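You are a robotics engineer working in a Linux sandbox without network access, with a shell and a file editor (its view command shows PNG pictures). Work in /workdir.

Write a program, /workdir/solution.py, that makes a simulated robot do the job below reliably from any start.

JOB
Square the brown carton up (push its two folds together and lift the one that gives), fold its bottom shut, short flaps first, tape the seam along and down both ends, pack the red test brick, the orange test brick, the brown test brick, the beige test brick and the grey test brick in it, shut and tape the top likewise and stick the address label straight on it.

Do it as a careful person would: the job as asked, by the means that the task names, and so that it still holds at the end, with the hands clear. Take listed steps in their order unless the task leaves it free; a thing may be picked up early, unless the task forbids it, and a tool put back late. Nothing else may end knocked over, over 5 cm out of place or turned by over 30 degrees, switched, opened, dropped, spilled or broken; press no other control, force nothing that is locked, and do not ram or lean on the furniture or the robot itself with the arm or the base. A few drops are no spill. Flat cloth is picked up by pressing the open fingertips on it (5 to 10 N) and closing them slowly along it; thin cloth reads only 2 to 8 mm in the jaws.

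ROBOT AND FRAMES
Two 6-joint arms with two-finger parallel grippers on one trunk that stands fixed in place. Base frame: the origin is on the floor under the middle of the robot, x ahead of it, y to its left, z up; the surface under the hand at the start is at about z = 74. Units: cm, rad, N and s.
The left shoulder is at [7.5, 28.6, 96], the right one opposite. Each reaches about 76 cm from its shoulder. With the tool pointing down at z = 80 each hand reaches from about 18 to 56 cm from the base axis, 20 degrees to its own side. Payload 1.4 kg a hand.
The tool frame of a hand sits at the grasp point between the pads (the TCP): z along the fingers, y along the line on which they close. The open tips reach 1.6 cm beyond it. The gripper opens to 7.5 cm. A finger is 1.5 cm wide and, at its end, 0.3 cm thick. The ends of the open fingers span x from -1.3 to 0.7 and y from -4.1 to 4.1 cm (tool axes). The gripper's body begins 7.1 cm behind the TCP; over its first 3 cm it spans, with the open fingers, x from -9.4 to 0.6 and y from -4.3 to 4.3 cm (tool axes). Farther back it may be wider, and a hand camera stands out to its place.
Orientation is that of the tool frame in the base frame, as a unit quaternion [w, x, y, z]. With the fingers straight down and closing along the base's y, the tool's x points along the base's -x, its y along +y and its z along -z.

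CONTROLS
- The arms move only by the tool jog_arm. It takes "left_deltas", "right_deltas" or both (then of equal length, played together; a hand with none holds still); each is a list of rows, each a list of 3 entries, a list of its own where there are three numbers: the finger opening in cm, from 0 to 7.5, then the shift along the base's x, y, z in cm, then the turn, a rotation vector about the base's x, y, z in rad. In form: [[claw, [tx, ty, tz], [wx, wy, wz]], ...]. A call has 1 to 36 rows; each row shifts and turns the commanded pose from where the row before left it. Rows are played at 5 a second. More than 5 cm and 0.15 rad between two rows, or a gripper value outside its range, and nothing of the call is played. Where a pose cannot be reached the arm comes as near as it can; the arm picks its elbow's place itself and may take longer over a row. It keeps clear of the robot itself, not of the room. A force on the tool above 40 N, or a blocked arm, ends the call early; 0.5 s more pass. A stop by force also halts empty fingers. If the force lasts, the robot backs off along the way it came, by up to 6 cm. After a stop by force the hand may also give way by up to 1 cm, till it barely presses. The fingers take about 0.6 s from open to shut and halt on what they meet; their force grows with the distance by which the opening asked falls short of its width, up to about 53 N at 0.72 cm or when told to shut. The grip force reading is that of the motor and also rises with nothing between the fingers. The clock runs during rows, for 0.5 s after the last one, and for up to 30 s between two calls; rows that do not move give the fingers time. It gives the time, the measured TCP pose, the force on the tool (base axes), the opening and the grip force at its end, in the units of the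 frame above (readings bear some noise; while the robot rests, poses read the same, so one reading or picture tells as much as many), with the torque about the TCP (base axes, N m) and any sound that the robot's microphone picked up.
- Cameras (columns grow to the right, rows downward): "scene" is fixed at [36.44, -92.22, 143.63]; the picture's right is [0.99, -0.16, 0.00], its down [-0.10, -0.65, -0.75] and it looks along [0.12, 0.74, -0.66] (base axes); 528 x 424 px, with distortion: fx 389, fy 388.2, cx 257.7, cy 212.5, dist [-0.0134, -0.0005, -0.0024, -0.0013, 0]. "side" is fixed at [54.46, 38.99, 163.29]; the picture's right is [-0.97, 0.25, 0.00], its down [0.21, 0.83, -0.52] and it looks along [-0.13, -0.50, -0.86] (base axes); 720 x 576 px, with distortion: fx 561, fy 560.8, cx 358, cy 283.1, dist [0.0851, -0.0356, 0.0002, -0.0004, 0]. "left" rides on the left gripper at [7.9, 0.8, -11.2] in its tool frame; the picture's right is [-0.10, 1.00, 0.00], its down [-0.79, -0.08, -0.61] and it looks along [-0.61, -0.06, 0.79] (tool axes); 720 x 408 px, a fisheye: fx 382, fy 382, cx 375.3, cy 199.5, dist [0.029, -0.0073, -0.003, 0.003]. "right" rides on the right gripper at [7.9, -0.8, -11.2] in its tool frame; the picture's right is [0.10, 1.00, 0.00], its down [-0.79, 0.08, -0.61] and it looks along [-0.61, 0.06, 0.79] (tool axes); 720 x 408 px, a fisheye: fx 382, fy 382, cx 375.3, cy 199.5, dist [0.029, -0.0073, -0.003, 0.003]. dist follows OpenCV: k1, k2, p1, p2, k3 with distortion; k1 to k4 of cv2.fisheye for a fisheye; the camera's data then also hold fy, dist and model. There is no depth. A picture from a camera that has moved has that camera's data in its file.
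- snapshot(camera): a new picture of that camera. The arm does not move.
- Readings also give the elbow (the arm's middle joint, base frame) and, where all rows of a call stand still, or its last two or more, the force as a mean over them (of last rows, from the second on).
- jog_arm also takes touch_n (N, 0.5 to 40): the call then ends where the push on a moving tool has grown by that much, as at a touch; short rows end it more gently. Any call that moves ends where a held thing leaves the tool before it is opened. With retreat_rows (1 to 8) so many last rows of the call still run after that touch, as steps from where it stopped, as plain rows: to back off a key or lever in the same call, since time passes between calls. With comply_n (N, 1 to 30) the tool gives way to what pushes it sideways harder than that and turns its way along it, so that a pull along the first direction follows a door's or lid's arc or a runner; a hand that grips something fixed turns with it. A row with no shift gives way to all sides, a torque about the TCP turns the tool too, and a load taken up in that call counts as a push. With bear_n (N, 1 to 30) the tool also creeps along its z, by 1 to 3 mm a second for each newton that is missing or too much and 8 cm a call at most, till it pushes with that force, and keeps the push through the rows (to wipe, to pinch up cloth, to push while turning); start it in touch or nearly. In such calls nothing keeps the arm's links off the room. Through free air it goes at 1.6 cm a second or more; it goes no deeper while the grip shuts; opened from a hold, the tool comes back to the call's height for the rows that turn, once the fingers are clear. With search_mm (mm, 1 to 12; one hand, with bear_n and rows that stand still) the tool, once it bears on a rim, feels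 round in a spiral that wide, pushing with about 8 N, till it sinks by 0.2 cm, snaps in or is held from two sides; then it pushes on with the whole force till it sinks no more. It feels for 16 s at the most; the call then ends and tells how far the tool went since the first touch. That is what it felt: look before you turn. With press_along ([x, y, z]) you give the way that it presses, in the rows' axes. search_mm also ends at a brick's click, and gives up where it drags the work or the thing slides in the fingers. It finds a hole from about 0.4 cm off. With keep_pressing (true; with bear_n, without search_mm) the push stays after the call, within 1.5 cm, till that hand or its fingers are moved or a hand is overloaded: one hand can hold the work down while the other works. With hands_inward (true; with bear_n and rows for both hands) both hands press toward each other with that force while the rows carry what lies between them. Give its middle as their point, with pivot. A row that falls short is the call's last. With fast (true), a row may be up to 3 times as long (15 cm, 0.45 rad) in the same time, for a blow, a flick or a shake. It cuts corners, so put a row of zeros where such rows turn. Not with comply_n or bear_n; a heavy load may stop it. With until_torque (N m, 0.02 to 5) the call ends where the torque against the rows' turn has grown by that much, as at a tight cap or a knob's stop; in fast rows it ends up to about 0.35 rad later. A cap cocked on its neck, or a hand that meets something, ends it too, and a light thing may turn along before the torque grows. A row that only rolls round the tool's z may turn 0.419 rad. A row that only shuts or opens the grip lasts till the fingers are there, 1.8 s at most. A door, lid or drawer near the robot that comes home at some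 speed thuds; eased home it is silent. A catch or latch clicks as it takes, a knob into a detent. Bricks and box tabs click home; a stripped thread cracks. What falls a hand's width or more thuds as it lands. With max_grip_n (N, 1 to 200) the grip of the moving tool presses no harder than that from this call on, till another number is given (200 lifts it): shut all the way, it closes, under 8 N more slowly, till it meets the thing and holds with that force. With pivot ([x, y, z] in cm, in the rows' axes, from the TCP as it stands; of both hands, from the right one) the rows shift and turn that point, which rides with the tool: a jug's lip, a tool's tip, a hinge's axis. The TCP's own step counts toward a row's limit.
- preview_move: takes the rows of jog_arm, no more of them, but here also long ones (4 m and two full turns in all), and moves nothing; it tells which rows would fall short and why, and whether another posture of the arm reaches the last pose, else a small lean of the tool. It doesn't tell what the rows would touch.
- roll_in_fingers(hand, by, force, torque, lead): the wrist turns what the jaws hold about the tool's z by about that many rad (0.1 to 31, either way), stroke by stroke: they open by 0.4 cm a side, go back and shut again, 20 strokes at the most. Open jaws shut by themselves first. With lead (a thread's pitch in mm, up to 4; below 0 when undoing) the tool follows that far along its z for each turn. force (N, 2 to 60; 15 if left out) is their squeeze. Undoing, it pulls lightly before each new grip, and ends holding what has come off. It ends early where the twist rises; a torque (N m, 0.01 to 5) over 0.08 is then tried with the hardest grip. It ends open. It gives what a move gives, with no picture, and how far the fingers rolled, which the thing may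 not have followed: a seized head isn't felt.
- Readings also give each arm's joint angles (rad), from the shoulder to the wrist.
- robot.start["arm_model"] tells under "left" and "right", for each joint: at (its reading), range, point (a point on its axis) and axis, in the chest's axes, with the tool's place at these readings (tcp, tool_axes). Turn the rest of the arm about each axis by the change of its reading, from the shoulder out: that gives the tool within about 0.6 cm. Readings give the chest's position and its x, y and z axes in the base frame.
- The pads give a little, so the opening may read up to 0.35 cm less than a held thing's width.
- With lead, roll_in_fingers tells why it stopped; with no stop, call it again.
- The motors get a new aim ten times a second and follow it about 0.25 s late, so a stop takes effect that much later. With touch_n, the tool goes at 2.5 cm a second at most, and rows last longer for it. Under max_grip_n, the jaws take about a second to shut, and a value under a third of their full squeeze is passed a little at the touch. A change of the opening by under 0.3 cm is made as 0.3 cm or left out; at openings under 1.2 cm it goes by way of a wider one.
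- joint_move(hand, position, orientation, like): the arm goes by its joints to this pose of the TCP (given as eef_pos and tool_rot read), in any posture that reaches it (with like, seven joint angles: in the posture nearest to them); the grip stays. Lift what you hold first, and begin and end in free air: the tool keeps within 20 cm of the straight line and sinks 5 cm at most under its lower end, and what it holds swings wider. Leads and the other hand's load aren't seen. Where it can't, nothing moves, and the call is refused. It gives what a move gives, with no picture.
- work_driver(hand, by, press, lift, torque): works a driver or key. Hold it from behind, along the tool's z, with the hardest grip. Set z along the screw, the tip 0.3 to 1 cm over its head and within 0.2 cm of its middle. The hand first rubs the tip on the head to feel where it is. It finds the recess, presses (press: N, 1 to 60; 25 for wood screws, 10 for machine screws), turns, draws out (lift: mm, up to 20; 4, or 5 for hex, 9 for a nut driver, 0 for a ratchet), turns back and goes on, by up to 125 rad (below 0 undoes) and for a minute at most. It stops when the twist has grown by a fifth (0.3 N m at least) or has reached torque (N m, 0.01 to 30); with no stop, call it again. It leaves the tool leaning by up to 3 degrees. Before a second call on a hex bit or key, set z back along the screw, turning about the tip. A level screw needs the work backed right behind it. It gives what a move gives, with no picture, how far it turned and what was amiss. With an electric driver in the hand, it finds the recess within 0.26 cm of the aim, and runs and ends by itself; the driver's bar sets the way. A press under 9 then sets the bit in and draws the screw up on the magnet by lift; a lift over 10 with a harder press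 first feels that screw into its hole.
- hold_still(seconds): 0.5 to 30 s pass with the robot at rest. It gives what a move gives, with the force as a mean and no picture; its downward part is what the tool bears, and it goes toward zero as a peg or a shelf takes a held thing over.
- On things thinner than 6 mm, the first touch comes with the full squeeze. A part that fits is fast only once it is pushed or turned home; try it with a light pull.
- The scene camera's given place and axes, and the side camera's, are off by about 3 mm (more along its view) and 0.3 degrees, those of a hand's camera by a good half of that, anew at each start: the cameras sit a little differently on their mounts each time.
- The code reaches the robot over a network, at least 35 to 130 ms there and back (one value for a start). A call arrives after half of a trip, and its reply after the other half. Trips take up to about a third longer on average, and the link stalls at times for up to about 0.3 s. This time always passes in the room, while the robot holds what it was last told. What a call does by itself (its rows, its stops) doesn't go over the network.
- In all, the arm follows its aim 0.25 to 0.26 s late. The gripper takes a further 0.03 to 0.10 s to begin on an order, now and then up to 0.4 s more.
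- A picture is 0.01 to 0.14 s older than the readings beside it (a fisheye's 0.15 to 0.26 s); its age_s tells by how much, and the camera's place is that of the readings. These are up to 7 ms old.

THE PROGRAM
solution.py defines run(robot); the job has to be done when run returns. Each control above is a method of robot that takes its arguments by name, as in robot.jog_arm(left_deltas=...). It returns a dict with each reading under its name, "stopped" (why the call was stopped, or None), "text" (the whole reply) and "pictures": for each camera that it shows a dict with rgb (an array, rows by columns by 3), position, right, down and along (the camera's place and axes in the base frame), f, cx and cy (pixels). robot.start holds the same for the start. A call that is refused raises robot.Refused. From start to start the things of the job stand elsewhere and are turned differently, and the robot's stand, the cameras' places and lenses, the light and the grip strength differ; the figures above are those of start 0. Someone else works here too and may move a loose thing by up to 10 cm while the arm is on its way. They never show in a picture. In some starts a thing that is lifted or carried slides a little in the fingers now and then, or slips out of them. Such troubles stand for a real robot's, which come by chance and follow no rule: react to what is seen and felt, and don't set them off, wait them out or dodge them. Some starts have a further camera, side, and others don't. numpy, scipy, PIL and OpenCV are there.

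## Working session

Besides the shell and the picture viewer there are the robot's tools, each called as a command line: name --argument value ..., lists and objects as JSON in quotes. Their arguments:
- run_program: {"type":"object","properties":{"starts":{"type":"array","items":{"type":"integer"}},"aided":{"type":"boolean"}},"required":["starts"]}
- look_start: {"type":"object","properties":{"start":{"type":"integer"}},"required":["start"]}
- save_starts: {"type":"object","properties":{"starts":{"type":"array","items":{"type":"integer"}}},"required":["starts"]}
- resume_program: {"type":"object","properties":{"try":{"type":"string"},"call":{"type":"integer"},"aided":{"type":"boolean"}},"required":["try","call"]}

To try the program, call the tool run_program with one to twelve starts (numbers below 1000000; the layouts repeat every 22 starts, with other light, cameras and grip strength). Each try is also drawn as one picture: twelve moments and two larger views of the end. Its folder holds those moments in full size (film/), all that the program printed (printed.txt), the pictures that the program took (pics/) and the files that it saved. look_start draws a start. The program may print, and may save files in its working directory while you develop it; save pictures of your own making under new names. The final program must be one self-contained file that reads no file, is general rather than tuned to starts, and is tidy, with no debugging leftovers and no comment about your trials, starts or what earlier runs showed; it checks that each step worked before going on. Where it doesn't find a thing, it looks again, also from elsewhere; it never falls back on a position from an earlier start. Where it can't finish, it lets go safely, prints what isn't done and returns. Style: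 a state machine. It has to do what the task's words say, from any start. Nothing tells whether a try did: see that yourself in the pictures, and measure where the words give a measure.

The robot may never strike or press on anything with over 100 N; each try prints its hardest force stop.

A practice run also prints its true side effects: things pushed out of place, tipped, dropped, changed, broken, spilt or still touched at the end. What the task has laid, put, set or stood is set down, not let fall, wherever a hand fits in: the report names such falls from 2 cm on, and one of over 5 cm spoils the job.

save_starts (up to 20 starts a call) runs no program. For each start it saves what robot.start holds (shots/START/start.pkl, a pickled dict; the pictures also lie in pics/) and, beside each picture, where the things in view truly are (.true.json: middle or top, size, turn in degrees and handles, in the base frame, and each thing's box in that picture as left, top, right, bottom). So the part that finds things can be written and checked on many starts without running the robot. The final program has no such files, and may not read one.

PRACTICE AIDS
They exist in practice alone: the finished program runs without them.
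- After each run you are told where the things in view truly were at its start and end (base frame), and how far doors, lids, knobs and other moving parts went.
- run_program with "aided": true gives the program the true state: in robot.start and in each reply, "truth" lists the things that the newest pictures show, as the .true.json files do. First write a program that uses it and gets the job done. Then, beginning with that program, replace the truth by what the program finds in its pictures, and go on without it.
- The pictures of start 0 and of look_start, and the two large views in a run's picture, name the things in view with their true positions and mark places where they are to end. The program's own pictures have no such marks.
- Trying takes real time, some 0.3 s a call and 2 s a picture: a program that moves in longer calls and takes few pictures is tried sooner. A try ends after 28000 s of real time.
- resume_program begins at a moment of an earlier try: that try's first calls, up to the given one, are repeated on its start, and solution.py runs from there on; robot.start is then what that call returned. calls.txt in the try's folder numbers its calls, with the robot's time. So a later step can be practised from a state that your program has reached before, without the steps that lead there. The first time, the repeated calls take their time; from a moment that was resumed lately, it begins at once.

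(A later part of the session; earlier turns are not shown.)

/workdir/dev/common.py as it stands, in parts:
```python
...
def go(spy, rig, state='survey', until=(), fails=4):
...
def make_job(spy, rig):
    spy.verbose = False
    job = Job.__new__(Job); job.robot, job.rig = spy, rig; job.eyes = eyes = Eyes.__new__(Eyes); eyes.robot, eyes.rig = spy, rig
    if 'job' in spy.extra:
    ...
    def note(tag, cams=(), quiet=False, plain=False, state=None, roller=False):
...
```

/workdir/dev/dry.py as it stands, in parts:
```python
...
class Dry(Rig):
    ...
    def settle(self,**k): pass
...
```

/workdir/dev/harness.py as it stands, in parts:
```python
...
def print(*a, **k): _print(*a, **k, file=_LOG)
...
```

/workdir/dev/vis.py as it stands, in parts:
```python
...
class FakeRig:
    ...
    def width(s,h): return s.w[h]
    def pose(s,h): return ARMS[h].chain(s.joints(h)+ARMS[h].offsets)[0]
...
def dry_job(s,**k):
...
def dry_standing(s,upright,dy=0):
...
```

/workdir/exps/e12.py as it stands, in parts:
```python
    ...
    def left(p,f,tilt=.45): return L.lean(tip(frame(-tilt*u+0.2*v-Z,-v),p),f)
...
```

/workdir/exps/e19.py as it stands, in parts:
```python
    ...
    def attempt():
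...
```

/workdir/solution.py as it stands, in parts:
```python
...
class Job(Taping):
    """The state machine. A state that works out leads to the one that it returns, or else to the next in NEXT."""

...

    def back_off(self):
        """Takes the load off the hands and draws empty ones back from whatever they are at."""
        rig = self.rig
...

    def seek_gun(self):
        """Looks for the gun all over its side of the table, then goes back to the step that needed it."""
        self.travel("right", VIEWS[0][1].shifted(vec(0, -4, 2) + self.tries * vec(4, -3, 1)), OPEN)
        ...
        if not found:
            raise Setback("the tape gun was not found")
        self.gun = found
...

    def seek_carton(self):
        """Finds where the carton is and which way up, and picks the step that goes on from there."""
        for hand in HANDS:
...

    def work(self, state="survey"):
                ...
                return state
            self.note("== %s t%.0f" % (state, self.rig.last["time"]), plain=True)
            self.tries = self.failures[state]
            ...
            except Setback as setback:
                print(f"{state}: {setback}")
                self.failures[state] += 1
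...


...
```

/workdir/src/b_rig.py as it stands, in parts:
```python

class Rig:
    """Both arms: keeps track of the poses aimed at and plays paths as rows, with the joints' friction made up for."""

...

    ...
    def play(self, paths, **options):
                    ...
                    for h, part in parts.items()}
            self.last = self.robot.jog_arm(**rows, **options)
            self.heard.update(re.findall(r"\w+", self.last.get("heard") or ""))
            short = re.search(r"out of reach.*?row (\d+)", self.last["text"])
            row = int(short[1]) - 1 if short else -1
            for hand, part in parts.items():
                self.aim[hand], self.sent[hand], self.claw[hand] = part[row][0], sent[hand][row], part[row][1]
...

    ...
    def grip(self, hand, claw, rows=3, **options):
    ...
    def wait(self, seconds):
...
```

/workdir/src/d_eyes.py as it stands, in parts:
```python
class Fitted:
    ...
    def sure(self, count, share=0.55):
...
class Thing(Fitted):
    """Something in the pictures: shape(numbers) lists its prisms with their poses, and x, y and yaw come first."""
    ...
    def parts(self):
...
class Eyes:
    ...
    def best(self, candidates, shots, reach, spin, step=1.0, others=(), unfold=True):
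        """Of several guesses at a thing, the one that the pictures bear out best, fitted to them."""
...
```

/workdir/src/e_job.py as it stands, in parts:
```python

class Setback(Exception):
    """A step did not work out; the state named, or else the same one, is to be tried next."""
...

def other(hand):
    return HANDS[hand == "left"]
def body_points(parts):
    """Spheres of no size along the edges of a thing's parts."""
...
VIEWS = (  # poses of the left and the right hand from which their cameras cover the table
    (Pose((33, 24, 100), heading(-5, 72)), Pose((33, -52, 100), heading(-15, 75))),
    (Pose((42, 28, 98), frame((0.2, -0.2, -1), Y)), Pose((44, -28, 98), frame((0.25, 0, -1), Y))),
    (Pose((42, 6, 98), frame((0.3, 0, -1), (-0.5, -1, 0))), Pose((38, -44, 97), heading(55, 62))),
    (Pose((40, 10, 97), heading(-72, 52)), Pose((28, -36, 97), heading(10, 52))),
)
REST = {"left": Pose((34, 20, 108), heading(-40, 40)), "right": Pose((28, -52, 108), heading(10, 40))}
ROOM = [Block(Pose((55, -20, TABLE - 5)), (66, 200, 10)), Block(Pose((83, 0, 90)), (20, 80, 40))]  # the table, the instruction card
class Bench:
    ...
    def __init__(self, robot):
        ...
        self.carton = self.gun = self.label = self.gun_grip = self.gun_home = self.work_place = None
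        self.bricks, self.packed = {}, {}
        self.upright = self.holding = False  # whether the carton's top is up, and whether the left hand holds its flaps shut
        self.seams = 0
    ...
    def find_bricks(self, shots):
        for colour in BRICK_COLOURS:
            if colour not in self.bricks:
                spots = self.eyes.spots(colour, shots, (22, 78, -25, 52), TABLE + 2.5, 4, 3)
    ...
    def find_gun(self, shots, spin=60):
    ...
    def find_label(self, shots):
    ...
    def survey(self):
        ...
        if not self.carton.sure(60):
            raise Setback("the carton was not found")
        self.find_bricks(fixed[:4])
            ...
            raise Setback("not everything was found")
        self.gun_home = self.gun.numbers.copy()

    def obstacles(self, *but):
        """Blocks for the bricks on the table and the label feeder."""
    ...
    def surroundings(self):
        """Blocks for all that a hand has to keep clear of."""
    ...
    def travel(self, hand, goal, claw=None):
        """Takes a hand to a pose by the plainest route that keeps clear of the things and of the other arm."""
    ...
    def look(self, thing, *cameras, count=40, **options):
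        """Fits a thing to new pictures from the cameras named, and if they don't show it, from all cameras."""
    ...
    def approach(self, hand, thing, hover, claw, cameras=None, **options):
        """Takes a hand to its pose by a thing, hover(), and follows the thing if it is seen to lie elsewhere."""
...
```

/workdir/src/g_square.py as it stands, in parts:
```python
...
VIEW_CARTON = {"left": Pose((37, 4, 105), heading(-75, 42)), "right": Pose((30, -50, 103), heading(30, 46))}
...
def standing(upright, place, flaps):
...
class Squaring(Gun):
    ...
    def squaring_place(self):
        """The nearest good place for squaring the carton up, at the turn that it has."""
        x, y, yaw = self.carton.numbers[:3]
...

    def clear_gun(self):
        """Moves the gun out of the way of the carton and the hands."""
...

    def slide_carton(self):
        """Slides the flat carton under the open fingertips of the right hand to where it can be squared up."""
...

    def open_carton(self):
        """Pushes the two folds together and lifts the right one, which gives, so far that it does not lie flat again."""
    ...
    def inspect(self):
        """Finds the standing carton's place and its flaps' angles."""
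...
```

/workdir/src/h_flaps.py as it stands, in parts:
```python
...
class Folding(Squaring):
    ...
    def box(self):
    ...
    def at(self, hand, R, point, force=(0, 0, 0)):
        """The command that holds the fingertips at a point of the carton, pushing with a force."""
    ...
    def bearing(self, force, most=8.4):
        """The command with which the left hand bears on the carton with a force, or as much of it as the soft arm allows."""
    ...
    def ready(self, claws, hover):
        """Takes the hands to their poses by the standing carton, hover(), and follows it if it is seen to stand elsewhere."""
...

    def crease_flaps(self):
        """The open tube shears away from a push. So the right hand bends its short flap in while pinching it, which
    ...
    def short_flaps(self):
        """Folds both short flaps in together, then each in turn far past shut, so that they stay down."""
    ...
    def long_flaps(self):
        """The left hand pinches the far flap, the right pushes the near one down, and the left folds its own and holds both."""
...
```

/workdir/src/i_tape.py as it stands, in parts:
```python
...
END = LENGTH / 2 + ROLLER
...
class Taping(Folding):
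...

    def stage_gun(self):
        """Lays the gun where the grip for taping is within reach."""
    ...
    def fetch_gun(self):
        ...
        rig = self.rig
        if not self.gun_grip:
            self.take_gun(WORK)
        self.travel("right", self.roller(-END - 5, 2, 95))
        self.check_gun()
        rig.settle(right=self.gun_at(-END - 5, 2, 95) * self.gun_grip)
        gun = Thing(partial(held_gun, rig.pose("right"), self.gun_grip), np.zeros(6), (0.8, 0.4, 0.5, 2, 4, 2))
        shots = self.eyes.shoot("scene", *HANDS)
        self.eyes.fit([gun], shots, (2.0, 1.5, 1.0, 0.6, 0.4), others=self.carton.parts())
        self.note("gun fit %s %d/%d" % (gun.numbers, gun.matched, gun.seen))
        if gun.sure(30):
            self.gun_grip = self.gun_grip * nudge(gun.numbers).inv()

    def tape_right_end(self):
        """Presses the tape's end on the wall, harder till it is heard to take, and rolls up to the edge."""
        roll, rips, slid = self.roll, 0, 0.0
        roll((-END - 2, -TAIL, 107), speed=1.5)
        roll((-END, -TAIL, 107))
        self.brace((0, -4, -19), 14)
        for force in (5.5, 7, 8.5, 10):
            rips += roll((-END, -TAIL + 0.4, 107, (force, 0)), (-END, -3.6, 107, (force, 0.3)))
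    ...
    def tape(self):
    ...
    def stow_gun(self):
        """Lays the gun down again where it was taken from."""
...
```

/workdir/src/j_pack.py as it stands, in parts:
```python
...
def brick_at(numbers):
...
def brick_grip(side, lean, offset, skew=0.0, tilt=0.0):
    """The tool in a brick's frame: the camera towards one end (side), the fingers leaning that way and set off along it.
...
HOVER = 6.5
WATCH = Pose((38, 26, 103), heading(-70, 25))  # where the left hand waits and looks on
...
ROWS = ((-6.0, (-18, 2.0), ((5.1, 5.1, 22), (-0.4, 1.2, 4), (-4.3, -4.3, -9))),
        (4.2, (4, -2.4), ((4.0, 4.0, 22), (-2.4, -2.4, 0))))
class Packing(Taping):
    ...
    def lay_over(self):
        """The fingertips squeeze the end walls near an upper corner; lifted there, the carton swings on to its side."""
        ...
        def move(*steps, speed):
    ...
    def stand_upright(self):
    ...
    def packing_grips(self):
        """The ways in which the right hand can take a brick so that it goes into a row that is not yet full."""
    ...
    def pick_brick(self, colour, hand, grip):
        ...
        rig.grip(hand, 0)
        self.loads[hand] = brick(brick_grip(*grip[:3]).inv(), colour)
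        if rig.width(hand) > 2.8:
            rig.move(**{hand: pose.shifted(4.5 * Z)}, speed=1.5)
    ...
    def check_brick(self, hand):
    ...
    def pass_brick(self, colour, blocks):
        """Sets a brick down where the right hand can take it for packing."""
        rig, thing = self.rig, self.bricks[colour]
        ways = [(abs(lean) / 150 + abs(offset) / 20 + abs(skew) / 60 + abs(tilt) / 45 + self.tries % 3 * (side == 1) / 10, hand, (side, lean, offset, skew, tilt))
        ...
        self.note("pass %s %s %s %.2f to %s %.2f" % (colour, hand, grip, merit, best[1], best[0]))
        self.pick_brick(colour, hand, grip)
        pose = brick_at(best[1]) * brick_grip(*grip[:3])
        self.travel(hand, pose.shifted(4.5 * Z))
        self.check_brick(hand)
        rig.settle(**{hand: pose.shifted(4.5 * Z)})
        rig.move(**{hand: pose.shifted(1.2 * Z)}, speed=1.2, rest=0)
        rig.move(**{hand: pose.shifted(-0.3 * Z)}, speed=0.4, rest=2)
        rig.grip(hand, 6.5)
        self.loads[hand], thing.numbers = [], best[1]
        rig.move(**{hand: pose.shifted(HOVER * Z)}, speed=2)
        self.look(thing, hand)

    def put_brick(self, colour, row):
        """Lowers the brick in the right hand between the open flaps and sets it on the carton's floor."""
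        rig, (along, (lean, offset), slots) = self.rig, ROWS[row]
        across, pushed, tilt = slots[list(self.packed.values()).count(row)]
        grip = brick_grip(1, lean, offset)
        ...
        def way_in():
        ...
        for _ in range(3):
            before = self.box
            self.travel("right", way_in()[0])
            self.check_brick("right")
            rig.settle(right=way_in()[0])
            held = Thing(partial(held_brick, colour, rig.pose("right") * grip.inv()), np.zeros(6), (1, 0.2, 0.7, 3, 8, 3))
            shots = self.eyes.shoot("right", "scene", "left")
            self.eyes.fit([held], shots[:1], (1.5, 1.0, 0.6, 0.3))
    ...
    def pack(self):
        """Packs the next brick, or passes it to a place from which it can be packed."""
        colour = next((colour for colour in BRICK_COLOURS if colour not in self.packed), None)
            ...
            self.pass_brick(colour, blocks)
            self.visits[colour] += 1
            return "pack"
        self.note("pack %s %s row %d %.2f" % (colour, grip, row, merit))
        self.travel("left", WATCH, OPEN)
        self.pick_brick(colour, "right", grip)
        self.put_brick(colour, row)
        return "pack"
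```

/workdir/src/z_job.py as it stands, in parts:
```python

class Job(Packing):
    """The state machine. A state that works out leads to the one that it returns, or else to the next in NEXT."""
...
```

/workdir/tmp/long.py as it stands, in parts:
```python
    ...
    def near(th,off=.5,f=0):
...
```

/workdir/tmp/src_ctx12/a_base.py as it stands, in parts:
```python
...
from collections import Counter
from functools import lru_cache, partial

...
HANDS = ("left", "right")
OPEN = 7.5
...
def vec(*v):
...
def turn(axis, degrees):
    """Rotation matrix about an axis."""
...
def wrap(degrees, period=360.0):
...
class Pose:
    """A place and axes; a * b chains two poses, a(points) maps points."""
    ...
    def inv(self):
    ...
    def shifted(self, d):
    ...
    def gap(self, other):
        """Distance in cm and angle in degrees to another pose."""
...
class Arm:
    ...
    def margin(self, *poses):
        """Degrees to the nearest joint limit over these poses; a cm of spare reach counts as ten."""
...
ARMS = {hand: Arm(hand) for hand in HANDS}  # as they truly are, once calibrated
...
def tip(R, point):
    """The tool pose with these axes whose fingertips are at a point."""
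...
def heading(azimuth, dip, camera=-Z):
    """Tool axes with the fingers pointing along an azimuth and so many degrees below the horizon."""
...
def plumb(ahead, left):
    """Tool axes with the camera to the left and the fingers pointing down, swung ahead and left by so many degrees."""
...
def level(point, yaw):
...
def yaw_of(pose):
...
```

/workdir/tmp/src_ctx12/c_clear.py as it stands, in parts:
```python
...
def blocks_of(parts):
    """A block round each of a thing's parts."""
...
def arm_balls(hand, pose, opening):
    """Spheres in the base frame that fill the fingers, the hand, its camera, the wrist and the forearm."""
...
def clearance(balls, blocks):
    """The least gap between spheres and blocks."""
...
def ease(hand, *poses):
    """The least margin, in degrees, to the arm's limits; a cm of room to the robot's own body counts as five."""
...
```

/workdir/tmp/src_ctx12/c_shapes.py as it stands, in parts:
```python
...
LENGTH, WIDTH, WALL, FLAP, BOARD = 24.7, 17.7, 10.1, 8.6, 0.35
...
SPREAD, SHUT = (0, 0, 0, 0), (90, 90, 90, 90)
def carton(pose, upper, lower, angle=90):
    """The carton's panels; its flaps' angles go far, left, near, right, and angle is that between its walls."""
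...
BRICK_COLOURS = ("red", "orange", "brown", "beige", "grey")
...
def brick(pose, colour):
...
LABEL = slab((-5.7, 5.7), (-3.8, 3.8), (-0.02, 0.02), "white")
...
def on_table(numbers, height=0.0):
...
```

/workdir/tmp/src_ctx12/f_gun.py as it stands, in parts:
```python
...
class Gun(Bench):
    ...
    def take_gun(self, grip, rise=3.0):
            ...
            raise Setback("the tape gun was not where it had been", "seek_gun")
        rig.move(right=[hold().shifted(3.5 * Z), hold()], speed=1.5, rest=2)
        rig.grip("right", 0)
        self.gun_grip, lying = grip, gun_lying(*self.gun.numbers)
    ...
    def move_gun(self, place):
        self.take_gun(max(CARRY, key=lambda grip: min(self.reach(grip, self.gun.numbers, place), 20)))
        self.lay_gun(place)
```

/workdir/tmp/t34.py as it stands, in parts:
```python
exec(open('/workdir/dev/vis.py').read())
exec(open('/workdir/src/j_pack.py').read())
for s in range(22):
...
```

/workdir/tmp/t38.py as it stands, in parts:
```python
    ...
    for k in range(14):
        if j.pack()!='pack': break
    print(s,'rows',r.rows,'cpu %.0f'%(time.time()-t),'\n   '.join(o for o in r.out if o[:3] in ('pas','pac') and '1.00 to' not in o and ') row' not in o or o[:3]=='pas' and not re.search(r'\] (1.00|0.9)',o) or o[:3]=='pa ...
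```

```bash
cd /workdir && sed -i 's/^WATCH = .*/WATCH = Pose((32, 44, 104), heading(-35, 30))  # where the left hand waits while the right one packs/' src/j_pack.py && sed -i 's/self.eyes.shoot("right", "scene", "left")/self.eyes.shoot("right", "scene")/' src/j_pack.py && cat > src/k_label.py <<'E'


LABEL_LENGTH, BITE = 11.4, 1.4  # BITE is how far the fingertips take the label's free edge
LABEL_ACROSS = 4.2  # the label's middle from the seam


def label_grip(side, skew, aside, dip=0.0, rise=0.0):
    """The tool in the label's frame, with one finger under its near edge; side is where the camera goes."""
    return tip(heading(skew, dip, side * (turn(Z, skew) @ Y)), (BITE - LABEL_LENGTH / 2, aside, rise))


def held_label(hand, grip, numbers):
    """The label in the fingers: slid and turned in their plane by three numbers, and drooping by a fourth."""
    edge = hand * label_grip(*grip).inv() * level((BITE - LABEL_LENGTH / 2, grip[2], 0), grip[1]) * Pose(R=turn(Y, numbers[3]))
    return [(edge * level((numbers[0], numbers[1], 0), numbers[2] - grip[1]) * Pose((LABEL_LENGTH / 2 - BITE, -grip[2], 0)), LABEL)]


def stuck_label(numbers):
    return [(on_table(numbers, WALL + 2 * BOARD), LABEL)]


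class Labelling(Packing):
    """The left hand peels the label off its feeder and lays it on the carton, and the right one rubs it down."""

    def label_place(self, along):
        """The label's frame on the far top flap, with its pinched end to the left."""
        return self.box * level((LABEL_ACROSS, along, BOARD), -90)

    def label_way(self):
        """The grip with which the left hand can both peel the label and lay it, and where along the seam it goes."""
        feeder, blocks = on_table(self.label.numbers, LABEL_HEIGHT), self.surroundings()

        def merit(way):
            *grip, along = way
            pinch, laid = feeder * label_grip(*grip, 18), self.label_place(along) * label_grip(*grip, 22, 0.8)
            poses = pinch, pinch * Pose(-5 * Z), pinch.shifted(feeder.R @ vec(-9, 0, 2)), laid, laid.shifted(7 * Z)
            worth = ARMS["left"].margin(*poses) / 10
            if worth > 0:
                balls = np.vstack([arm_balls("left", pose, 3)[-40:] for pose in poses[:3]])
                worth = min(worth, ease("left", *poses) / 8, clearance(balls, blocks) / 1.5, 1)
            return worth - abs(grip[1]) / 100 - abs(grip[2]) / 25 - along / 20

        way = max(((side, skew, aside, along) for side in (1, -1) for skew in range(-60, 31, 10)
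                   for aside in (0, -2.3 * np.sign(skew)) for along in (0, 2, 4)), key=merit)
        self.note("label way %s %.2f" % (np.round(way, 1), merit(way)))
        return way[:3], way[3]

    def fetch_label(self):
        rig = self.rig
        self.ready({"left": OPEN, "right": OPEN}, lambda: VIEW_CARTON)
        self.label_grip, self.label_along = grip, _ = self.label_way()

        def pinch():
            return on_table(self.label.numbers, LABEL_HEIGHT) * label_grip(*grip, 18)

        if not self.approach("left", self.label, lambda: (pinch() * Pose(-6 * Z)).shifted(2.5 * Z), 3.2, cameras=("left", "scene")):
            raise Setback("the label was not where it had been", "seek_label")
        rig.move(left=pinch() * Pose(-3 * Z), speed=1)
        rig.settle(left=pinch() * Pose(-3 * Z))
        rig.move(left=pinch(), speed=0.6, rest=2)
        self.note("at label", ["left"])
        rig.grip("left", 0)
        back = -on_table(self.label.numbers).R[:, 0]
        rig.move(left=[pinch().shifted(far * back + rise * Z) for far, rise in ((2.5, 0.4), (9.5, 1.5), (11, 9))], speed=0.7, rest=3)
        self.loads["left"] = held_label(Pose(), grip, (0, 0, 0, 15))
        if not self.find_held_label():
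            rig.grip("left", 3.2)
            self.loads["left"] = []
            raise Setback("the label is not in the fingers", "seek_label")

    def find_held_label(self):
        """How the label sits in the left hand, or None if it isn't there."""
        label = Thing(partial(held_label, self.rig.pose("left"), self.label_grip), (0, 0, 0, 15), (0.7, 0.7, 5, 10))
        self.eyes.fit([label], self.eyes.shoot("scene", *HANDS), (2.5, 1.8, 1.2, 0.8, 0.5, 0.3))
        self.note("held label %s %d/%d" % (label.numbers, label.matched, label.seen))
        return label if label.sure(20, 0.35) else None

    def rubber(self, across, along, height=0.0, push=0.0):
        """The right fingertips on the label, at a place from its middle."""
        return self.at("right", heading(20, 58), (LABEL_ACROSS + across, self.label_along + along, BOARD + height), (0, 0, -push))

    def stick_label(self):
        """Lets the label's drooping end touch first and lays the rest down; the right hand holds it while the left lets go."""
        rig, slid = self.rig, np.zeros(3)

        def laid(height, short=0.0, dip=22):
            off = level((BITE - LABEL_LENGTH / 2, self.label_grip[2], 0), self.label_grip[1])
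            place = self.label_place(self.label_along) * (off * level((*slid[:2], 0), slid[2]) * off.inv()).inv()
            return place * Pose(short * X) * label_grip(*self.label_grip, dip, height)

        for _ in range(2):
            self.ready({"left": 0, "right": OPEN}, lambda: {"left": laid(9, 1.5, 12), "right": VIEW_CARTON["right"]})
            label = self.find_held_label()
            if not label:
                self.loads["left"] = []
                raise Setback("the label has been lost", "seek_label")
            if np.abs((label.numbers[:3] - slid) / (1, 1, 4)).max() < 1:
                break
            slid = label.numbers[:3]
        slid = label.numbers[:3]
        rig.move(left=[laid(6.5, 1.2, 12), laid(3.5, 0.5, 16), laid(0.9)], speed=0.5, spin=3, rest=2)
        self.note("laid", ["scene", "left"])
        self.loads["left"] = []
        self.travel("right", self.rubber(0, -3.8, 4), 0)
        rig.move(right=[self.rubber(0, -3.8, 0.8), self.rubber(0, -3.8, push=6), self.rubber(0, -2, push=6)], speed=0.6, rest=2)
        rig.grip("left", 1.5)
        self.note("opened", ["scene"])
        rig.move(left=[laid(0.9, -3), laid(4, -8)], speed=0.7)
        self.note("left off", ["scene"])
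        self.travel("left", WATCH, OPEN)

    def rub_label(self):
        """Strokes the label down along its middle and both its sides, then looks whether it lies straight."""
        rig = self.rig
        for across, start in ((0, -2), (-2.6, -2), (2.6, -2)):
            rig.move(right=[self.rubber(across, start, 1), self.rubber(across, start, push=6)], speed=1)
            rig.move(right=[self.rubber(across, along, push=6) for along in (-4.9, 5)], speed=0.8, rest=2)
            rig.move(right=self.rubber(across, 5, 1.5), speed=1.5)
        self.inspect()
        place = self.label_place(self.label_along)
        label = Thing(stuck_label, (*place.p[:2], yaw_of(place)))
        if not self.look(label, "scene", *HANDS, wide=5):
            raise Setback("the label is not seen on the carton", "seek_label")
        self.note("label on top %s" % np.round([*self.box.inv()(on_table(label.numbers).p)[:2], wrap(label.numbers[2] - yaw_of(place), 180)], 1))
E
sed -i 's/class Job(Packing)/class Job(Labelling)/' src/z_job.py
cat > tmp/t39.py <<'E'
exec(open('/workdir/dev/vis.py').read())
class E:
    def shoot(s,*a): return [0]
    def fit(s,t,*a,**k): t[0].matched=t[0].seen=100
    def refind(s,*a,**k): return True
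for s in map(int,sys.argv[1:]):
    j,r=dry_job(s,**VIEW_CARTON); j.upright=True; j.bricks={}; j.gun.numbers=vec(*PARKING[1]); j.carton=standing(True,j.work_place,SHUT); j.eyes=E(); r.width=lambda h:0
    t=time.time(); j.fetch_label(); j.stick_label(); j.rub_label()
    print(s,j.label.numbers.round(),'cpu %.0f'%(time.time()-t),' | '.join(o for o in r.out if o[:7] in ('label w',) or o[:3]=='tra' or min(map(int,o.split(' ROOM')[0].split()[-1].split('/')))<5))
E
(python3 tmp/t39.py 0 1 2 3 4 5 6 7 8 9 10 > tmp/o1 2>&1 &  python3 tmp/t39.py 11 12 13 14 15 16 17 18 19 20 21 > tmp/o2 2>&1; wait; cat tmp/o1 tmp/o2)
```

```text
0 [59. -6. -1.] cpu 1 label way [ -1.  -10.    2.3   0. ] 0.81 43/9/37 | opened 42/13/4
1 [64. 18.  0.] cpu 1 label way [1 0 0 0] 1.00 43/9/37 | opened 24/13/4 | left of 23/99/4
2 [61.  6. 19.] cpu 1 label way [1 0 0 0] 1.00 43/9/37 | opened 24/13/4 | left of 23/99/4
3 [ 67.   6. -22.] cpu 1 label way [1 0 0 0] 1.00 43/9/37 | opened 24/13/4 | left of 23/99/4
4 [58. 13.  0.] cpu 1 label way [1 0 0 0] 1.00 43/9/37 | opened 24/13/4 | left of 23/99/4
5 [64. -2.  0.] cpu 1 label way [1 0 0 0] 1.00 43/9/37 | opened 26/13/4 | left of 25/99/4
6 [69. -0. 39.] cpu 1 label way [ -1 -30   0   0] -0.26 43/9/37 | held la 1/99/29 ROOM0 | opened 34/13/4 | left of 35/99/4
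7 [ 62.  12. -18.] cpu 1 label way [-1  0  0  0] 0.98 43/9/37 | opened 35/13/4 | left of 35/99/4
8 [58. 13.  0.] cpu 1 label way [1 0 0 0] 1.00 43/9/37 | opened 24/13/4 | left of 23/99/4
9 [58. 13.  0.] cpu 1 label way [1 0 0 0] 1.00 43/9/37 | opened 24/13/4 | left of 23/99/4
10 [64. 13.  0.] cpu 1 label way [1 0 0 0] 1.00 43/9/37 | opened 24/13/4 | left of 23/99/4
11 [ 71.   6. -25.] cpu 1 label way [1 0 0 0] 1.00 43/9/37 | opened 24/13/4 | left of 23/99/4
12 [55.  2.  7.] cpu 1 label way [1 0 0 0] 1.00 43/9/37 | opened 24/13/4 | left of 23/99/4
13 [ 68.   4. -10.] cpu 1 label way [1 0 0 0] 1.00 43/9/37 | opened 24/13/4 | left of 23/99/4
14 [ 66.  11. -30.] cpu 1 label way [1 0 0 0] 1.00 43/9/37 | opened 24/13/4 | left of 23/99/4
15 [55.  8.  6.] cpu 1 label way [ 1 10  0  0] 0.90 43/9/37 | opened 29/13/4 | left of 29/99/4
16 [ 54.   1. -21.] cpu 1 label way [ 1 30  0  0] 0.70 43/9/37 | opened 40/13/3 | left of 40/99/4
17 [66. 13.  6.] cpu 1 label way [1 0 0 0] 1.00 43/9/37 | opened 24/13/4 | left of 23/99/4
18 [63. 17. -8.] cpu 1 label way [1 0 0 0] 1.00 43/9/37 | opened 24/13/4 | left of 23/99/4
19 [67. -1. 10.] cpu 1 label way [ -1.  -10.    2.3   0. ] 0.81 43/9/37 | opened 42/13/4
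20 [62. 21. 13.] cpu 1 label way [1 0 0 0] 1.00 43/9/37 | opened 24/13/4 | left of 23/99/4
21 [ 56.  26. -20.] cpu 1 label way [ -1 -10   0   0] 0.90 43/9/37 | opened 41/13/4 | left of 41/99/4
```

```bash
cd /workdir && cat > tmp/t40.py <<'E'
exec(open('/workdir/dev/vis.py').read())
j,r=dry_job(6,**VIEW_CARTON); j.upright=True; j.bricks={}; j.gun.numbers=vec(*PARKING[1]); j.carton=standing(True,j.work_place,SHUT)
F=on_table(j.label.numbers,LABEL_HEIGHT); bl=j.surroundings()
for side in (1,-1):
  for skew in (-20,-30,-40,-50,-60):
    g=(side,skew,2.3); p=F*label_grip(*g,18); P=[p,p*Pose(-5*Z),p.shifted(F.R@vec(-9,0,2))]
    print(side,skew,'pick',[round(ARMS['left'].margin(x)) for x in P],[round(clearance(arm_balls('left',x,3)[-40:],bl),1) for x in P],'place',[(a,round(ARMS['left'].margin(l,l.shifted(7*Z))),round(ease('left',l))) for a in (0,4) for l in [j.label_place(a)*label_grip(*g,22,.8)]])
E
python3 tmp/t40.py
cat > tmp/t41.py <<'E'
exec(open('/workdir/dev/vis.py').read())
class E:
    def shoot(s,*a): return [0]
    def fit(s,t,*a,**k): pass
    def refind(s,*a,**k): return True
for s,u in ((4,0),(5,0),(4,1),(5,1),(0,1),(12,1),(16,1)):
    j,r=dry_standing(s,u); j.eyes=E(); r.width=lambda h:0.27; j.carton.numbers[3]=90; j.carton.numbers[4:]=0; j.short_flaps(); j.long_flaps(); j.give_way=lambda s:0; j.roller_place=lambda: vec(0,-END,1); j.note('end'); 
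    j.bear_down=lambda pose,push:(setattr(j,'rest',pose),r.move(left=j.bearing((0,0,-push))))
    j.rest=j.box * tip(heading(-90, 42), (0, 6, 0))
    j.tape(); j.stow_gun()
    if not u: j.lay_over() if not r.__dict__.update(pose=lambda h:r.aim[h].shifted(j.box.R[:,1]*(3.3 if h=='left' else -3.3))) else 0; j.stand_upright()
    print(s,u,'|'.join(r.out))
E
python3 tmp/t41.py
```

```text
1 -20 pick [-1, 17, -3] [np.float64(-0.1), np.float64(0.1), np.float64(-1.7)] place [(0, 11, 11), (4, 10, 10)]
1 -30 pick [32, 36, 32] [np.float64(0.4), np.float64(0.9), np.float64(-1.7)] place [(0, 2, 2), (4, 1, 1)]
1 -40 pick [43, 44, 42] [np.float64(2.7), np.float64(1.4), np.float64(-1.7)] place [(0, -10, -10), (4, -13, -13)]
1 -50 pick [37, 38, 41] [np.float64(5.3), np.float64(3.4), np.float64(-1.7)] place [(0, -29, -29), (4, -33, -33)]
1 -60 pick [33, 33, 36] [np.float64(6.1), np.float64(6.0), np.float64(-1.3)] place [(0, -56, -56), (4, -61, -61)]
-1 -20 pick [2, -3, -10] [np.float64(3.6), np.float64(0.2), np.float64(-0.1)] place [(0, 46, 46), (4, 44, 44)]
-1 -30 pick [11, 8, 4] [np.float64(2.7), np.float64(-0.1), np.float64(0.3)] place [(0, 16, 23), (4, 35, 35)]
-1 -40 pick [17, 16, 12] [np.float64(2.3), np.float64(0.6), np.float64(0.3)] place [(0, -23, -16), (4, 8, 16)]
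-1 -50 pick [22, 21, 18] [np.float64(2.8), np.float64(3.5), np.float64(0.4)] place [(0, -72, -64), (4, -42, -34)]
-1 -60 pick [27, 26, 23] [np.float64(4.8), np.float64(6.7), np.float64(2.0)] place [(0, -129, -121), (4, -100, -92)]
4 0 both 34/9/7|right o 99/44/5|left ov 28/30/3|inspect 32/5/4|pinched 49/13/19|follow  62/33/12|follow  64/46/12|far 72 31/99/9|opened 34/99/8|pressed 52/99/5|end 99/9/11|gun fit 99/9/24|roll [- 99/21/24|roll [- 99/21/24|roll [- 52/16/23|roll [- 99/14/23|roll [- 99/12/23|roll [- 99/11/22|roll [- 99/11/22|roll [- 99/12/23|roll [- 53/23/22|roll [- 99/37/20|roll [- 99/40/10|roll [1 18/33/8|roll [1 99/25/7|roll [1 24/18/8|roll [1 99/20/9|cut? Co 99/99/99|roll [1 99/29/8|roll [1 18/30/6|roll [1 99/38/26|rips (0 99/99/99|squeeze 30/9/19|lifted 42/17/19|lowered 43/21/18|way -1 -12 2 29 10 42/22/20|pinched 99/9/17|stood 99/16/14|inspect 43/9/13
5 0 both 32/3/7|right o 99/44/5|left ov 30/35/3|inspect 30/6/4|pinched 49/12/19|follow  57/23/11|follow  57/40/12|far 72 39/99/9|opened 43/99/8|pressed 3/99/5|end 99/6/11|gun fit 99/9/22|roll [- 99/16/22|roll [- 99/16/22|roll [- 7/11/21|roll [- 99/9/21|roll [- 99/8/21|roll [- 99/6/21|roll [- 99/6/21|roll [- 99/7/21|roll [- 6/18/21|roll [- 99/28/19|roll [- 99/32/10|roll [1 3/36/8|roll [1 99/28/10|roll [1 26/22/10|roll [1 99/24/11|cut? Co 99/99/99|roll [1 99/27/10|roll [1 14/27/6|roll [1 99/40/32|rips (0 99/99/99|squeeze 30/9/17|lifted 47/18/18|lowered 48/20/18|way 1 0 -2 29 9 43/21/20|pinched 99/13/30|stood 99/8/25|inspect 43/5/25
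4 1 both 34/10/7|right o 99/59/5|left ov 13/30/3|inspect 16/9/5|pinched 49/14/19|follow  62/44/12|follow  64/40/12|far 72 18/99/9|opened 21/99/8|pressed 54/99/5|end 99/9/11|gun fit 99/9/26|roll [- 99/21/26|roll [- 99/21/26|roll [- 56/16/24|roll [- 99/14/24|roll [- 99/12/24|roll [- 99/11/23|roll [- 99/11/23|roll [- 99/12/24|roll [- 64/23/23|roll [- 99/37/20|roll [- 99/35/11|roll [1 18/25/8|roll [1 99/25/7|roll [1 24/18/7|roll [1 99/19/10|cut? Co 99/99/99|roll [1 99/24/8|roll [1 18/23/5|roll [1 99/30/24|rips (0 99/99/99
5 1 both 32/10/8|right o 99/62/6|left ov 21/41/3|inspect 22/9/4|pinched 49/14/19|follow  67/43/12|follow  67/45/12|far 72 28/99/9|opened 31/99/8|pressed 28/99/5|end 99/9/11|gun fit 99/9/23|roll [- 99/16/23|roll [- 99/16/23|roll [- 32/11/21|roll [- 99/9/21|roll [- 99/8/21|roll [- 99/6/21|roll [- 99/6/21|roll [- 99/7/21|roll [- 30/18/21|roll [- 99/28/20|roll [- 99/32/10|roll [1 23/18/8|roll [1 99/20/9|roll [1 26/13/9|roll [1 99/12/11|cut? Co 99/99/99|roll [1 99/13/9|roll [1 23/13/5|roll [1 99/22/30|rips (0 99/99/99
0 1 both 34/10/7|right o 99/59/5|left ov 13/30/3|inspect 16/9/5|pinched 49/14/19|follow  62/44/12|follow  64/40/12|far 72 18/99/9|opened 21/99/8|pressed 54/99/5|end 99/9/11|gun fit 99/9/26|roll [- 99/21/26|roll [- 99/21/26|roll [- 56/16/24|roll [- 99/14/24|roll [- 99/12/24|roll [- 99/11/23|roll [- 99/11/23|roll [- 99/12/24|roll [- 64/23/23|roll [- 99/37/20|roll [- 99/35/11|roll [1 18/25/8|roll [1 99/25/7|roll [1 24/18/7|roll [1 99/19/10|cut? Co 99/99/99|roll [1 99/24/8|roll [1 18/23/5|roll [1 99/30/24|rips (0 99/99/99
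12 1 both 34/10/7|right o 99/59/5|left ov 13/30/3|inspect 16/9/5|pinched 49/14/19|follow  62/44/12|follow  64/40/12|far 72 18/99/9|opened 21/99/8|pressed 54/99/5|end 99/9/11|gun fit 99/9/26|roll [- 99/21/26|roll [- 99/21/26|roll [- 56/16/24|roll [- 99/14/24|roll [- 99/12/24|roll [- 99/11/23|roll [- 99/11/23|roll [- 99/12/24|roll [- 64/23/23|roll [- 99/37/20|roll [- 99/35/11|roll [1 18/25/8 ROOM2|roll [1 99/25/7 ROOM2|roll [1 24/18/7 ROOM1|roll [1 99/19/10 ROOM1|cut? Co 99/99/99|roll [1 99/24/8 ROOM1|roll [1 18/23/5 ROOM1|roll [1 99/30/24|rips (0 99/99/99
16 1 both 34/10/7|right o 99/59/5|left ov 13/30/3|inspect 16/9/5|pinched 49/14/19|follow  62/44/12|follow  64/40/12|far 72 18/99/9|opened 21/99/8|pressed 54/99/5|end 99/9/11|gun fit 99/9/26|roll [- 99/21/26|roll [- 99/21/26|roll [- 56/16/24|roll [- 99/14/24|roll [- 99/12/24|roll [- 99/11/23|roll [- 99/11/23|roll [- 99/12/24|roll [- 64/23/23|roll [- 99/37/20|roll [- 99/35/11|roll [1 18/25/8 ROOM0|roll [1 99/25/7 ROOM0|roll [1 24/18/7 ROOM-0|roll [1 99/19/10 ROOM-0|cut? Co 99/99/99|roll [1 99/24/8 ROOM-0|roll [1 18/23/5 ROOM-0|roll [1 99/30/24|rips (0 99/99/99
```

```bash
cd /workdir && python3 - <<'E'
def sub(path, a, b, n=1):
    s=open(path).read(); assert s.count(a)>=1, (path,a); open(path,'w').write(s.replace(a,b) if n==0 else s.replace(a,b,n))
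P='src/j_pack.py'
sub(P,'''        self.pick_brick(colour, hand, grip)
        pose = brick_at(best[1]) * brick_grip(*grip[:3])
        self.travel(hand, pose.shifted(4.5 * Z))
''','''        self.pick_brick(colour, hand, grip)
        self.errand = colour, hand, grip[:3], best[1]

    def set_brick(self):
        """Sets the brick that is being passed down on the table."""
        rig, (colour, hand, grip, place) = self.rig, self.errand
        pose = brick_at(place) * brick_grip(*grip)
        self.check_brick(hand)
        self.travel(hand, pose.shifted(4.5 * Z))
''')
sub(P,'''        self.loads[hand], thing.numbers = [], best[1]
        rig.move(**{hand: pose.shifted(HOVER * Z)}, speed=2)
        self.look(thing, hand)
''','''        self.loads[hand], self.bricks[colour].numbers = [], place.copy()
        self.visits[colour] += 1
        rig.move(**{hand: pose.shifted(HOVER * Z)}, speed=2)
''')
sub(P,'''"""Sets a brick down where the right hand can take it for packing."""
        rig, thing = self.rig, self.bricks[colour]''','''"""Picks a brick up, to be set down where the right hand can take it for packing."""
        thing = self.bricks[colour]''')
sub(P,'''    def put_brick(self, colour, row):
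        """Lowers the brick in the right hand between the open flaps and sets it on the carton's floor."""
        rig, (along, (lean, offset), slots) = self.rig, ROWS[row]
''','''    def put_brick(self):
        """Lowers the brick in the right hand between the open flaps and sets it on the carton's floor."""
        rig, (colour, row) = self.rig, self.errand
        along, (lean, offset), slots = ROWS[row]
''')
sub(P,'''            before = self.box
            self.travel("right", way_in()[0])''','''            before = self.box
            self.check_brick("right")
            self.travel("right", way_in()[0])''')
sub(P,'''            self.visits[colour] += 1
            return "pack"
''','''            return "set_brick"
''')
sub(P,'''        self.put_brick(colour, row)
        return "pack"
''','''        self.errand = colour, row
        return "put_brick"
''')
sub(P,'''"""Packs the next brick, or passes it to a place from which it can be packed."""''','''"""Picks up the next brick, for the carton or for a place from which it can be packed."""''')
sub('src/e_job.py','''        self.bricks, self.packed = {}, {}
''','''        self.label_grip = self.label_along = self.errand = None
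        self.bricks, self.packed = {}, {}  # the bricks on the table, and the rows of those in the carton
''')
sub('src/e_job.py','''        self.gun_home = self.gun.numbers.copy()
''','')
sub('src/e_job.py','''            if colour not in self.bricks:''','''            if colour not in self.bricks and colour not in self.packed:''')
sub('src/f_gun.py','''        rig.move(right=[hold().shifted(3.5 * Z), hold()], speed=1.5, rest=2)
''','''        if self.gun_home is None:
            self.gun_home = self.gun.numbers.copy()
        rig.move(right=[hold().shifted(3.5 * Z), hold()], speed=1.5, rest=2)
''')
sub('src/f_gun.py','''        self.take_gun(max(CARRY, key=lambda grip: min(self.reach(grip, self.gun.numbers, place), 20)))
        self.lay_gun(place)
''','''        if not self.gun_grip:
            self.take_gun(max(CARRY, key=lambda grip: min(self.reach(grip, self.gun.numbers, place), 20)))
        self.lay_gun(place)

    def return_gun(self):
        """Lays the gun back where it lay at first, or just beside that place if the carton now stands too near."""
        blocks = blocks_of(self.carton.parts())

        def merit(place):
            hands = [arm_balls("right", gun_lying(*place) * grip, 6) for grip in CARRY]
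            room = clearance(np.vstack([body_points(gun_shape(place)), *hands]), blocks)
            return min(room, 1.5) - np.linalg.norm((place - self.gun_home) * (0.4, 0.4, 0.07))

        place = max((self.gun_home + (x, y, yaw) for x in (0, -1.5, 1.5) for y in (0, -1.5, -3) for yaw in (0, 8, 16)), key=merit)
        self.note("gun home %s %.1f" % (place - self.gun_home, merit(place)))
        self.move_gun(place)
        if np.greater(gun_lying(*self.gun.numbers).gap(gun_lying(*place)), (2.5, 12)).any():
            raise Setback("the tape gun is not back at its place")
''')
sub('src/k_label.py','''pinch * Pose(-5 * Z), pinch.shifted(feeder.R @ vec(-9, 0, 2))''','''pinch * Pose(-4 * Z), pinch.shifted(feeder.R @ vec(-9.5, 0, 3))''')
sub('src/k_label.py','''(9.5, 1.5), (11, 9)''','''(9.5, 3), (11, 9)''')
sub('src/k_label.py','''            return worth - abs''','''            return 2 * worth - abs''')
sub('src/b_rig.py','''            self.last = self.robot.jog_arm(**rows, **options)
''','''            try:
                self.last = self.robot.jog_arm(**rows, **options)
            except self.robot.Refused as refusal:
                raise Setback(f"a move was refused: {refusal}") from refusal
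''')
s=open('src/e_job.py').read(); i=s.index('class Setback'); k=s.index('def other(')
blk=s[i:k]; open('src/e_job.py','w').write(s[:i]+s[k:])
s=open('src/b_rig.py').read(); i=s.index('class Rig'); open('src/b_rig.py','w').write(s[:i]+blk+s[i:])
sub('tmp/t38.py',"if j.pack()!='pack': break","n=j.pack()\n        if n=='short_flaps': break\n        getattr(j,n)()")
E
cat > src/z_job.py <<'E'


class Job(Labelling):
    """The state machine. A state that works out leads to the one that it returns, or else to the next in NEXT."""

    NEXT = {"survey": "clear_gun", "clear_gun": "slide_carton", "slide_carton": "open_carton", "open_carton": "square",
            "square": "stand_up", "stand_up": "stage_gun", "stage_gun": "crease_flaps", "crease_flaps": "short_flaps",
            "short_flaps": "long_flaps", "long_flaps": "tape", "tape": "stow_gun", "lay_over": "stand_upright",
            "stand_upright": "pack", "set_brick": "pack", "put_brick": "pack", "fetch_label": "stick_label",
            "stick_label": "rub_label", "rub_label": "return_gun", "return_gun": "done"}
    MOST_FAILURES = 7

    def back_off(self):
        """Takes the load off the hands and draws empty ones back from whatever they are at."""
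        rig = self.rig
        for hand in HANDS:
            pose = rig.pose(hand)
            if self.loads[hand] or (self.holding and hand == "left"):
                continue
            if rig.aim[hand].gap(pose)[0] > 1.5 or clearance(self.balls(hand, pose), self.surroundings()) < 2:
                rig.move(**{hand: pose}, speed=2, claws={hand: max(rig.claw[hand], 2.5)})
                rig.move(**{hand: (pose * Pose(-4 * Z)).shifted(3 * Z)}, speed=1.5)

    def look_round(self, **views):
        """Pictures from all cameras, with the hands named a little farther from their poses at each new attempt."""
        for hand, pose in views.items():
            self.travel(hand, pose.shifted(vec(-2, 0, 1.5) * (self.tries % 4)), None if self.loads[hand] else OPEN)
        self.rig.wait(0.5)
        return self.eyes.shoot(*self.eyes.errors)

    def seek_gun(self):
        """Looks for the gun all over its side of the table, then goes back to the step that needed it."""
        found = self.find_gun(self.look_round(right=VIEWS[0][1].shifted(vec(3, -4, 2))), 180)
        if not found:
            raise Setback("the tape gun was not found")
        self.gun = found
        return self.broken_off

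    def seek_bricks(self):
        """Looks for the bricks that are not yet packed on the table, and for those that are not there in the carton."""
        shots = self.look_round(left=VIEWS[self.tries % 2][0], right=Pose((40, -22, 104), plumb(25, 10)))
        shots += self.look_round(left=VIEWS[2][0], right=VIEW_CARTON["right"])
        self.bricks = {}
        self.find_bricks(shots)
        for colour in set(BRICK_COLOURS) - {*self.bricks, *self.packed}:
            fallen = Thing(partial(brick_shape, colour), (*self.carton.numbers[:2], 0))
            if not self.eyes.best([fallen], shots, 9, 90, 1.0, self.carton.parts()).sure(20, 0.4):
                raise Setback(f"the {colour} brick was not found")
            self.packed[colour] = self.packing_grips()[0][-1]
        return "pack"

    def seek_label(self):
        """Looks for the label on its feeder, and else on the carton."""
        shots = self.look_round(left=VIEW_CARTON["left"].shifted(12 * Y), right=VIEW_CARTON["right"])
        found = self.find_label(shots)
        if found:
            self.label = found
            return "fetch_label"
        if self.eyes.best([Thing(stuck_label, self.carton.numbers[:3] + (0, 0, 90))], shots, 10, 30).sure(40):
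            return "return_gun"
        raise Setback("the label was not found")

    def seek_carton(self):
        """Finds where the carton is and which way up, and picks the step that goes on from there."""
        was, here = self.broken_off, self.carton.numbers[:3]
        self.holding = False
        self.back_off()
        shots = self.look_round(**VIEW_CARTON)
        if was in ("slide_carton", "open_carton", "square", "stand_up"):
            guesses = {state: Thing(tube_shape, (*here, angle), (20,), hinges=[3])
                       for state, angle in (("slide_carton", 2), ("square", 40), ("stand_up", 85))}
            guesses.update({"stage_gun": standing(False, here, SPREAD)} if was == "stand_up" else {})
        elif was in ("lay_over", "stand_upright"):
            guesses = {"lay_over": standing(False, here, SHUT), "stand_upright": Thing(lying_shape, (*here, 90), (1,)),
                       "pack": standing(True, here, SPREAD)}
        else:
            guesses = {"long_flaps" if was == "tape" else was: standing(self.upright, here, self.carton.numbers[4:])}
        found = [state for state, thing in guesses.items() if self.eyes.refind(thing, shots, 100, wide=15)]
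        if not found:
            raise Setback("the carton was not found")
        state = max(found, key=lambda state: guesses[state].matched ** 2 / guesses[state].seen)
        self.carton, self.upright = guesses[state], self.upright or state == "pack"
        if self.carton.shape is tube_shape:
            angle = self.carton.numbers[3]
            return "slide_carton" if angle < 8 else "square" if angle < 74 else "stand_up"
        return state

    def work(self, state="survey"):
        """Runs the states till the job is done or one of them has failed too often. Gives the last state."""
        while state != "done" and self.failures[state] < self.MOST_FAILURES:
            self.visits[state] += 1
            self.note("== %s t%.0f" % (state, self.rig.last["time"]), plain=True)
            self.tries = self.failures[state]
            try:
                state = getattr(self, state)() or self.NEXT[state]
            except Setback as setback:
                print(f"{state}: {setback}")
                self.failures[state] += 1
                if not state.startswith(("seek", "shift")):
                    self.broken_off = state
                state = setback.state or state
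                with suppress(Setback):
                    self.back_off()
            if self.note("next", state=state): return state
        return state

    def leave(self):
        """Sets down what the hands still hold and takes them clear of everything."""
        self.holding = False
        with suppress(Setback):
            self.back_off()
        with suppress(Setback):
            if self.gun_grip:
                self.lay_gun(self.gun.numbers)
        for hand in HANDS:
            with suppress(Setback):
                if self.loads[hand] and self.rig.width(hand) > 2.8:
                    self.errand = self.errand[0], hand, self.brick_grip, self.bricks[self.errand[0]].numbers
                    self.set_brick()
                self.travel(hand, REST[hand], None if self.loads[hand] else OPEN)

    def report(self, state):
        steps = {"squaring the carton up": self.visits["stage_gun"], "shutting and taping the bottom": self.seams > 0,
                 **{f"packing the {colour} brick": colour in self.packed for colour in BRICK_COLOURS},
                 "shutting and taping the top": self.seams > 1, "sticking the label on": self.visits["return_gun"],
                 "putting the tape gun back": state == "done" or self.gun_home is None}
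        left = [step for step, done in steps.items() if not done]
        print(f"Gave up at {state}. Not done: {', '.join(left)}." if left else "The carton is packed, taped and labelled.")
E
sed -i 's/^from functools import/from contextlib import suppress\nfrom functools import/' src/a_base.py
python3 - <<'E'
def sub(path, a, b, n=1):
    s=open(path).read(); assert s.count(a)>=1, (path,a); open(path,'w').write(s.replace(a,b) if n==0 else s.replace(a,b,n))
sub('/workdir/src/j_pack.py','''        self.loads[hand] = brick(brick_grip(*grip[:3]).inv(), colour)
''','''        self.loads[hand], self.brick_grip = brick(brick_grip(*grip[:3]).inv(), colour), grip[:3]
''')
sub('/workdir/src/j_pack.py','self.errand = colour, hand, grip[:3], best[1]','self.errand = colour, hand, best[1]')
sub('/workdir/src/j_pack.py','''rig, (colour, hand, grip, place) = self.rig, self.errand
        pose = brick_at(place) * brick_grip(*grip)''','''rig, (colour, hand, place) = self.rig, self.errand
        pose = brick_at(place) * brick_grip(*self.brick_grip)''')
sub('/workdir/src/z_job.py','hand, self.brick_grip, self.bricks','hand, self.bricks')
sub('/workdir/src/e_job.py','self.label_grip = self.label_along = self.errand = None','self.label_grip = self.label_along = self.brick_grip = self.errand = None')
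sub('/workdir/dev/common.py',"    job = Job.__new__(Job);","    if not hasattr(rig, 'heard'): rig.heard = Counter()\n    job = Job.__new__(Job);")
E
cat > tmp/t42.py <<'E'
exec(open('/workdir/dev/vis.py').read())
for s in range(22):
    j,r=dry_job(s,**VIEW_CARTON); j.upright=True; j.bricks={}; j.gun.numbers=vec(*PARKING[1]); j.carton=standing(True,j.work_place,SHUT); r.width=lambda h:2.2
    j.note=lambda t,*a,**k: k.get('quiet') or r.out.append(t); j.return_gun()
    hold=j.at("left", heading(-130, 10) @ turn(Z, -40), (5.5, 9, 0))
    print(s,j.gun_home.round(),' | '.join(r.out),'margin %.0f'%r.m['right'],'hold room %.1f'%clearance(arm_balls('left',hold,0),j.obstacles()+ROOM))
E
python3 tmp/t42.py; python3 tmp/t39.py 6 0 16;  python3 tmp/t38.py 8 20
```

```text
0 [ 55. -64.  37.] gun home [0. 0. 0.] 1.5 margin -65 hold room 3.8
1 [ 57. -47.  10.] gun home [0. 0. 0.] 1.5 margin 11 hold room 3.8
2 [ 57. -54.   7.] gun home [0. 0. 0.] 1.5 margin 11 hold room 3.8
3 [ 57. -60.  11.] gun home [0. 0. 0.] 1.5 margin 11 hold room 3.8
4 [ 52. -52.  10.] gun home [0. 0. 0.] 1.5 margin 11 hold room 3.8
5 [ 57. -67.  10.] gun home [0. 0. 0.] 1.5 margin 11 hold room 3.8
6 [ 63. -59.  13.] gun home [0. 0. 0.] 1.5 margin 11 hold room 3.8
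7 [ 56. -46.  12.] gun home [0. 0. 0.] 1.5 margin 11 hold room 3.8
8 [ 52. -52.  10.] gun home [0. 0. 0.] 1.5 margin 11 hold room 3.8
9 [ 52. -52.  11.] gun home [0. 0. 0.] 1.5 margin 11 hold room 3.8
10 [ 56. -52.  10.] gun home [0. 0. 0.] 1.5 margin 11 hold room 3.8
11 [ 61. -62.  16.] gun home [0. 0. 0.] 1.5 margin 4 hold room 3.8
12 [ 47. -58.  27.] gun home [0. 0. 0.] 1.5 margin 11 hold room 3.2
13 [ 67. -59.  14.] gun home [0. 0. 0.] 1.5 margin -11 hold room 3.8
14 [ 57. -49.  29.] gun home [0. 0. 0.] 1.5 margin 11 hold room 3.8
15 [ 49. -62. -16.] gun home [0. 0. 0.] 1.5 margin 11 hold room 3.8
16 [ 54. -60.  -5.] gun home [0. 0. 0.] 1.5 margin 11 hold room 2.6
17 [ 65. -50.  11.] gun home [0. 0. 0.] 1.5 margin 11 hold room 3.8
18 [ 64. -49.   6.] gun home [0. 0. 0.] 1.5 margin 11 hold room 3.8
19 [ 59. -66.  16.] gun home [0. 0. 0.] 1.5 margin -12 hold room 3.8
20 [ 57. -45.   9.] gun home [0. 0. 0.] 1.5 margin 11 hold room 3.8
21 [ 56. -53. -12.] gun home [0. 0. 0.] 1.5 margin 11 hold room 3.8
6 [69. -0. 39.] cpu 1 label way [ -1 -30   0   0] -0.20 43/9/37 | held la 1/99/29 ROOM0 | opened 34/13/4 | left of 35/99/4
0 [59. -6. -1.] cpu 1 label way [ -1.  -10.    2.3   0. ] 1.81 43/9/37 | opened 42/13/4
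16 [ 54.   1. -21.] cpu 1 label way [ -1 -20   0   0] 1.78 43/9/37 | opened 47/13/4 | left of 44/99/4
8 rows 1309 cpu 9 picked  13/2/15 ROOM-1
20 rows 1409 cpu 8 pass red left (1, -15, 0, 0, 0) 0.90 to [ 41.   0. 180.] 1.00 99/9/40
   travel right 0.7 via 2 99/99/99
```

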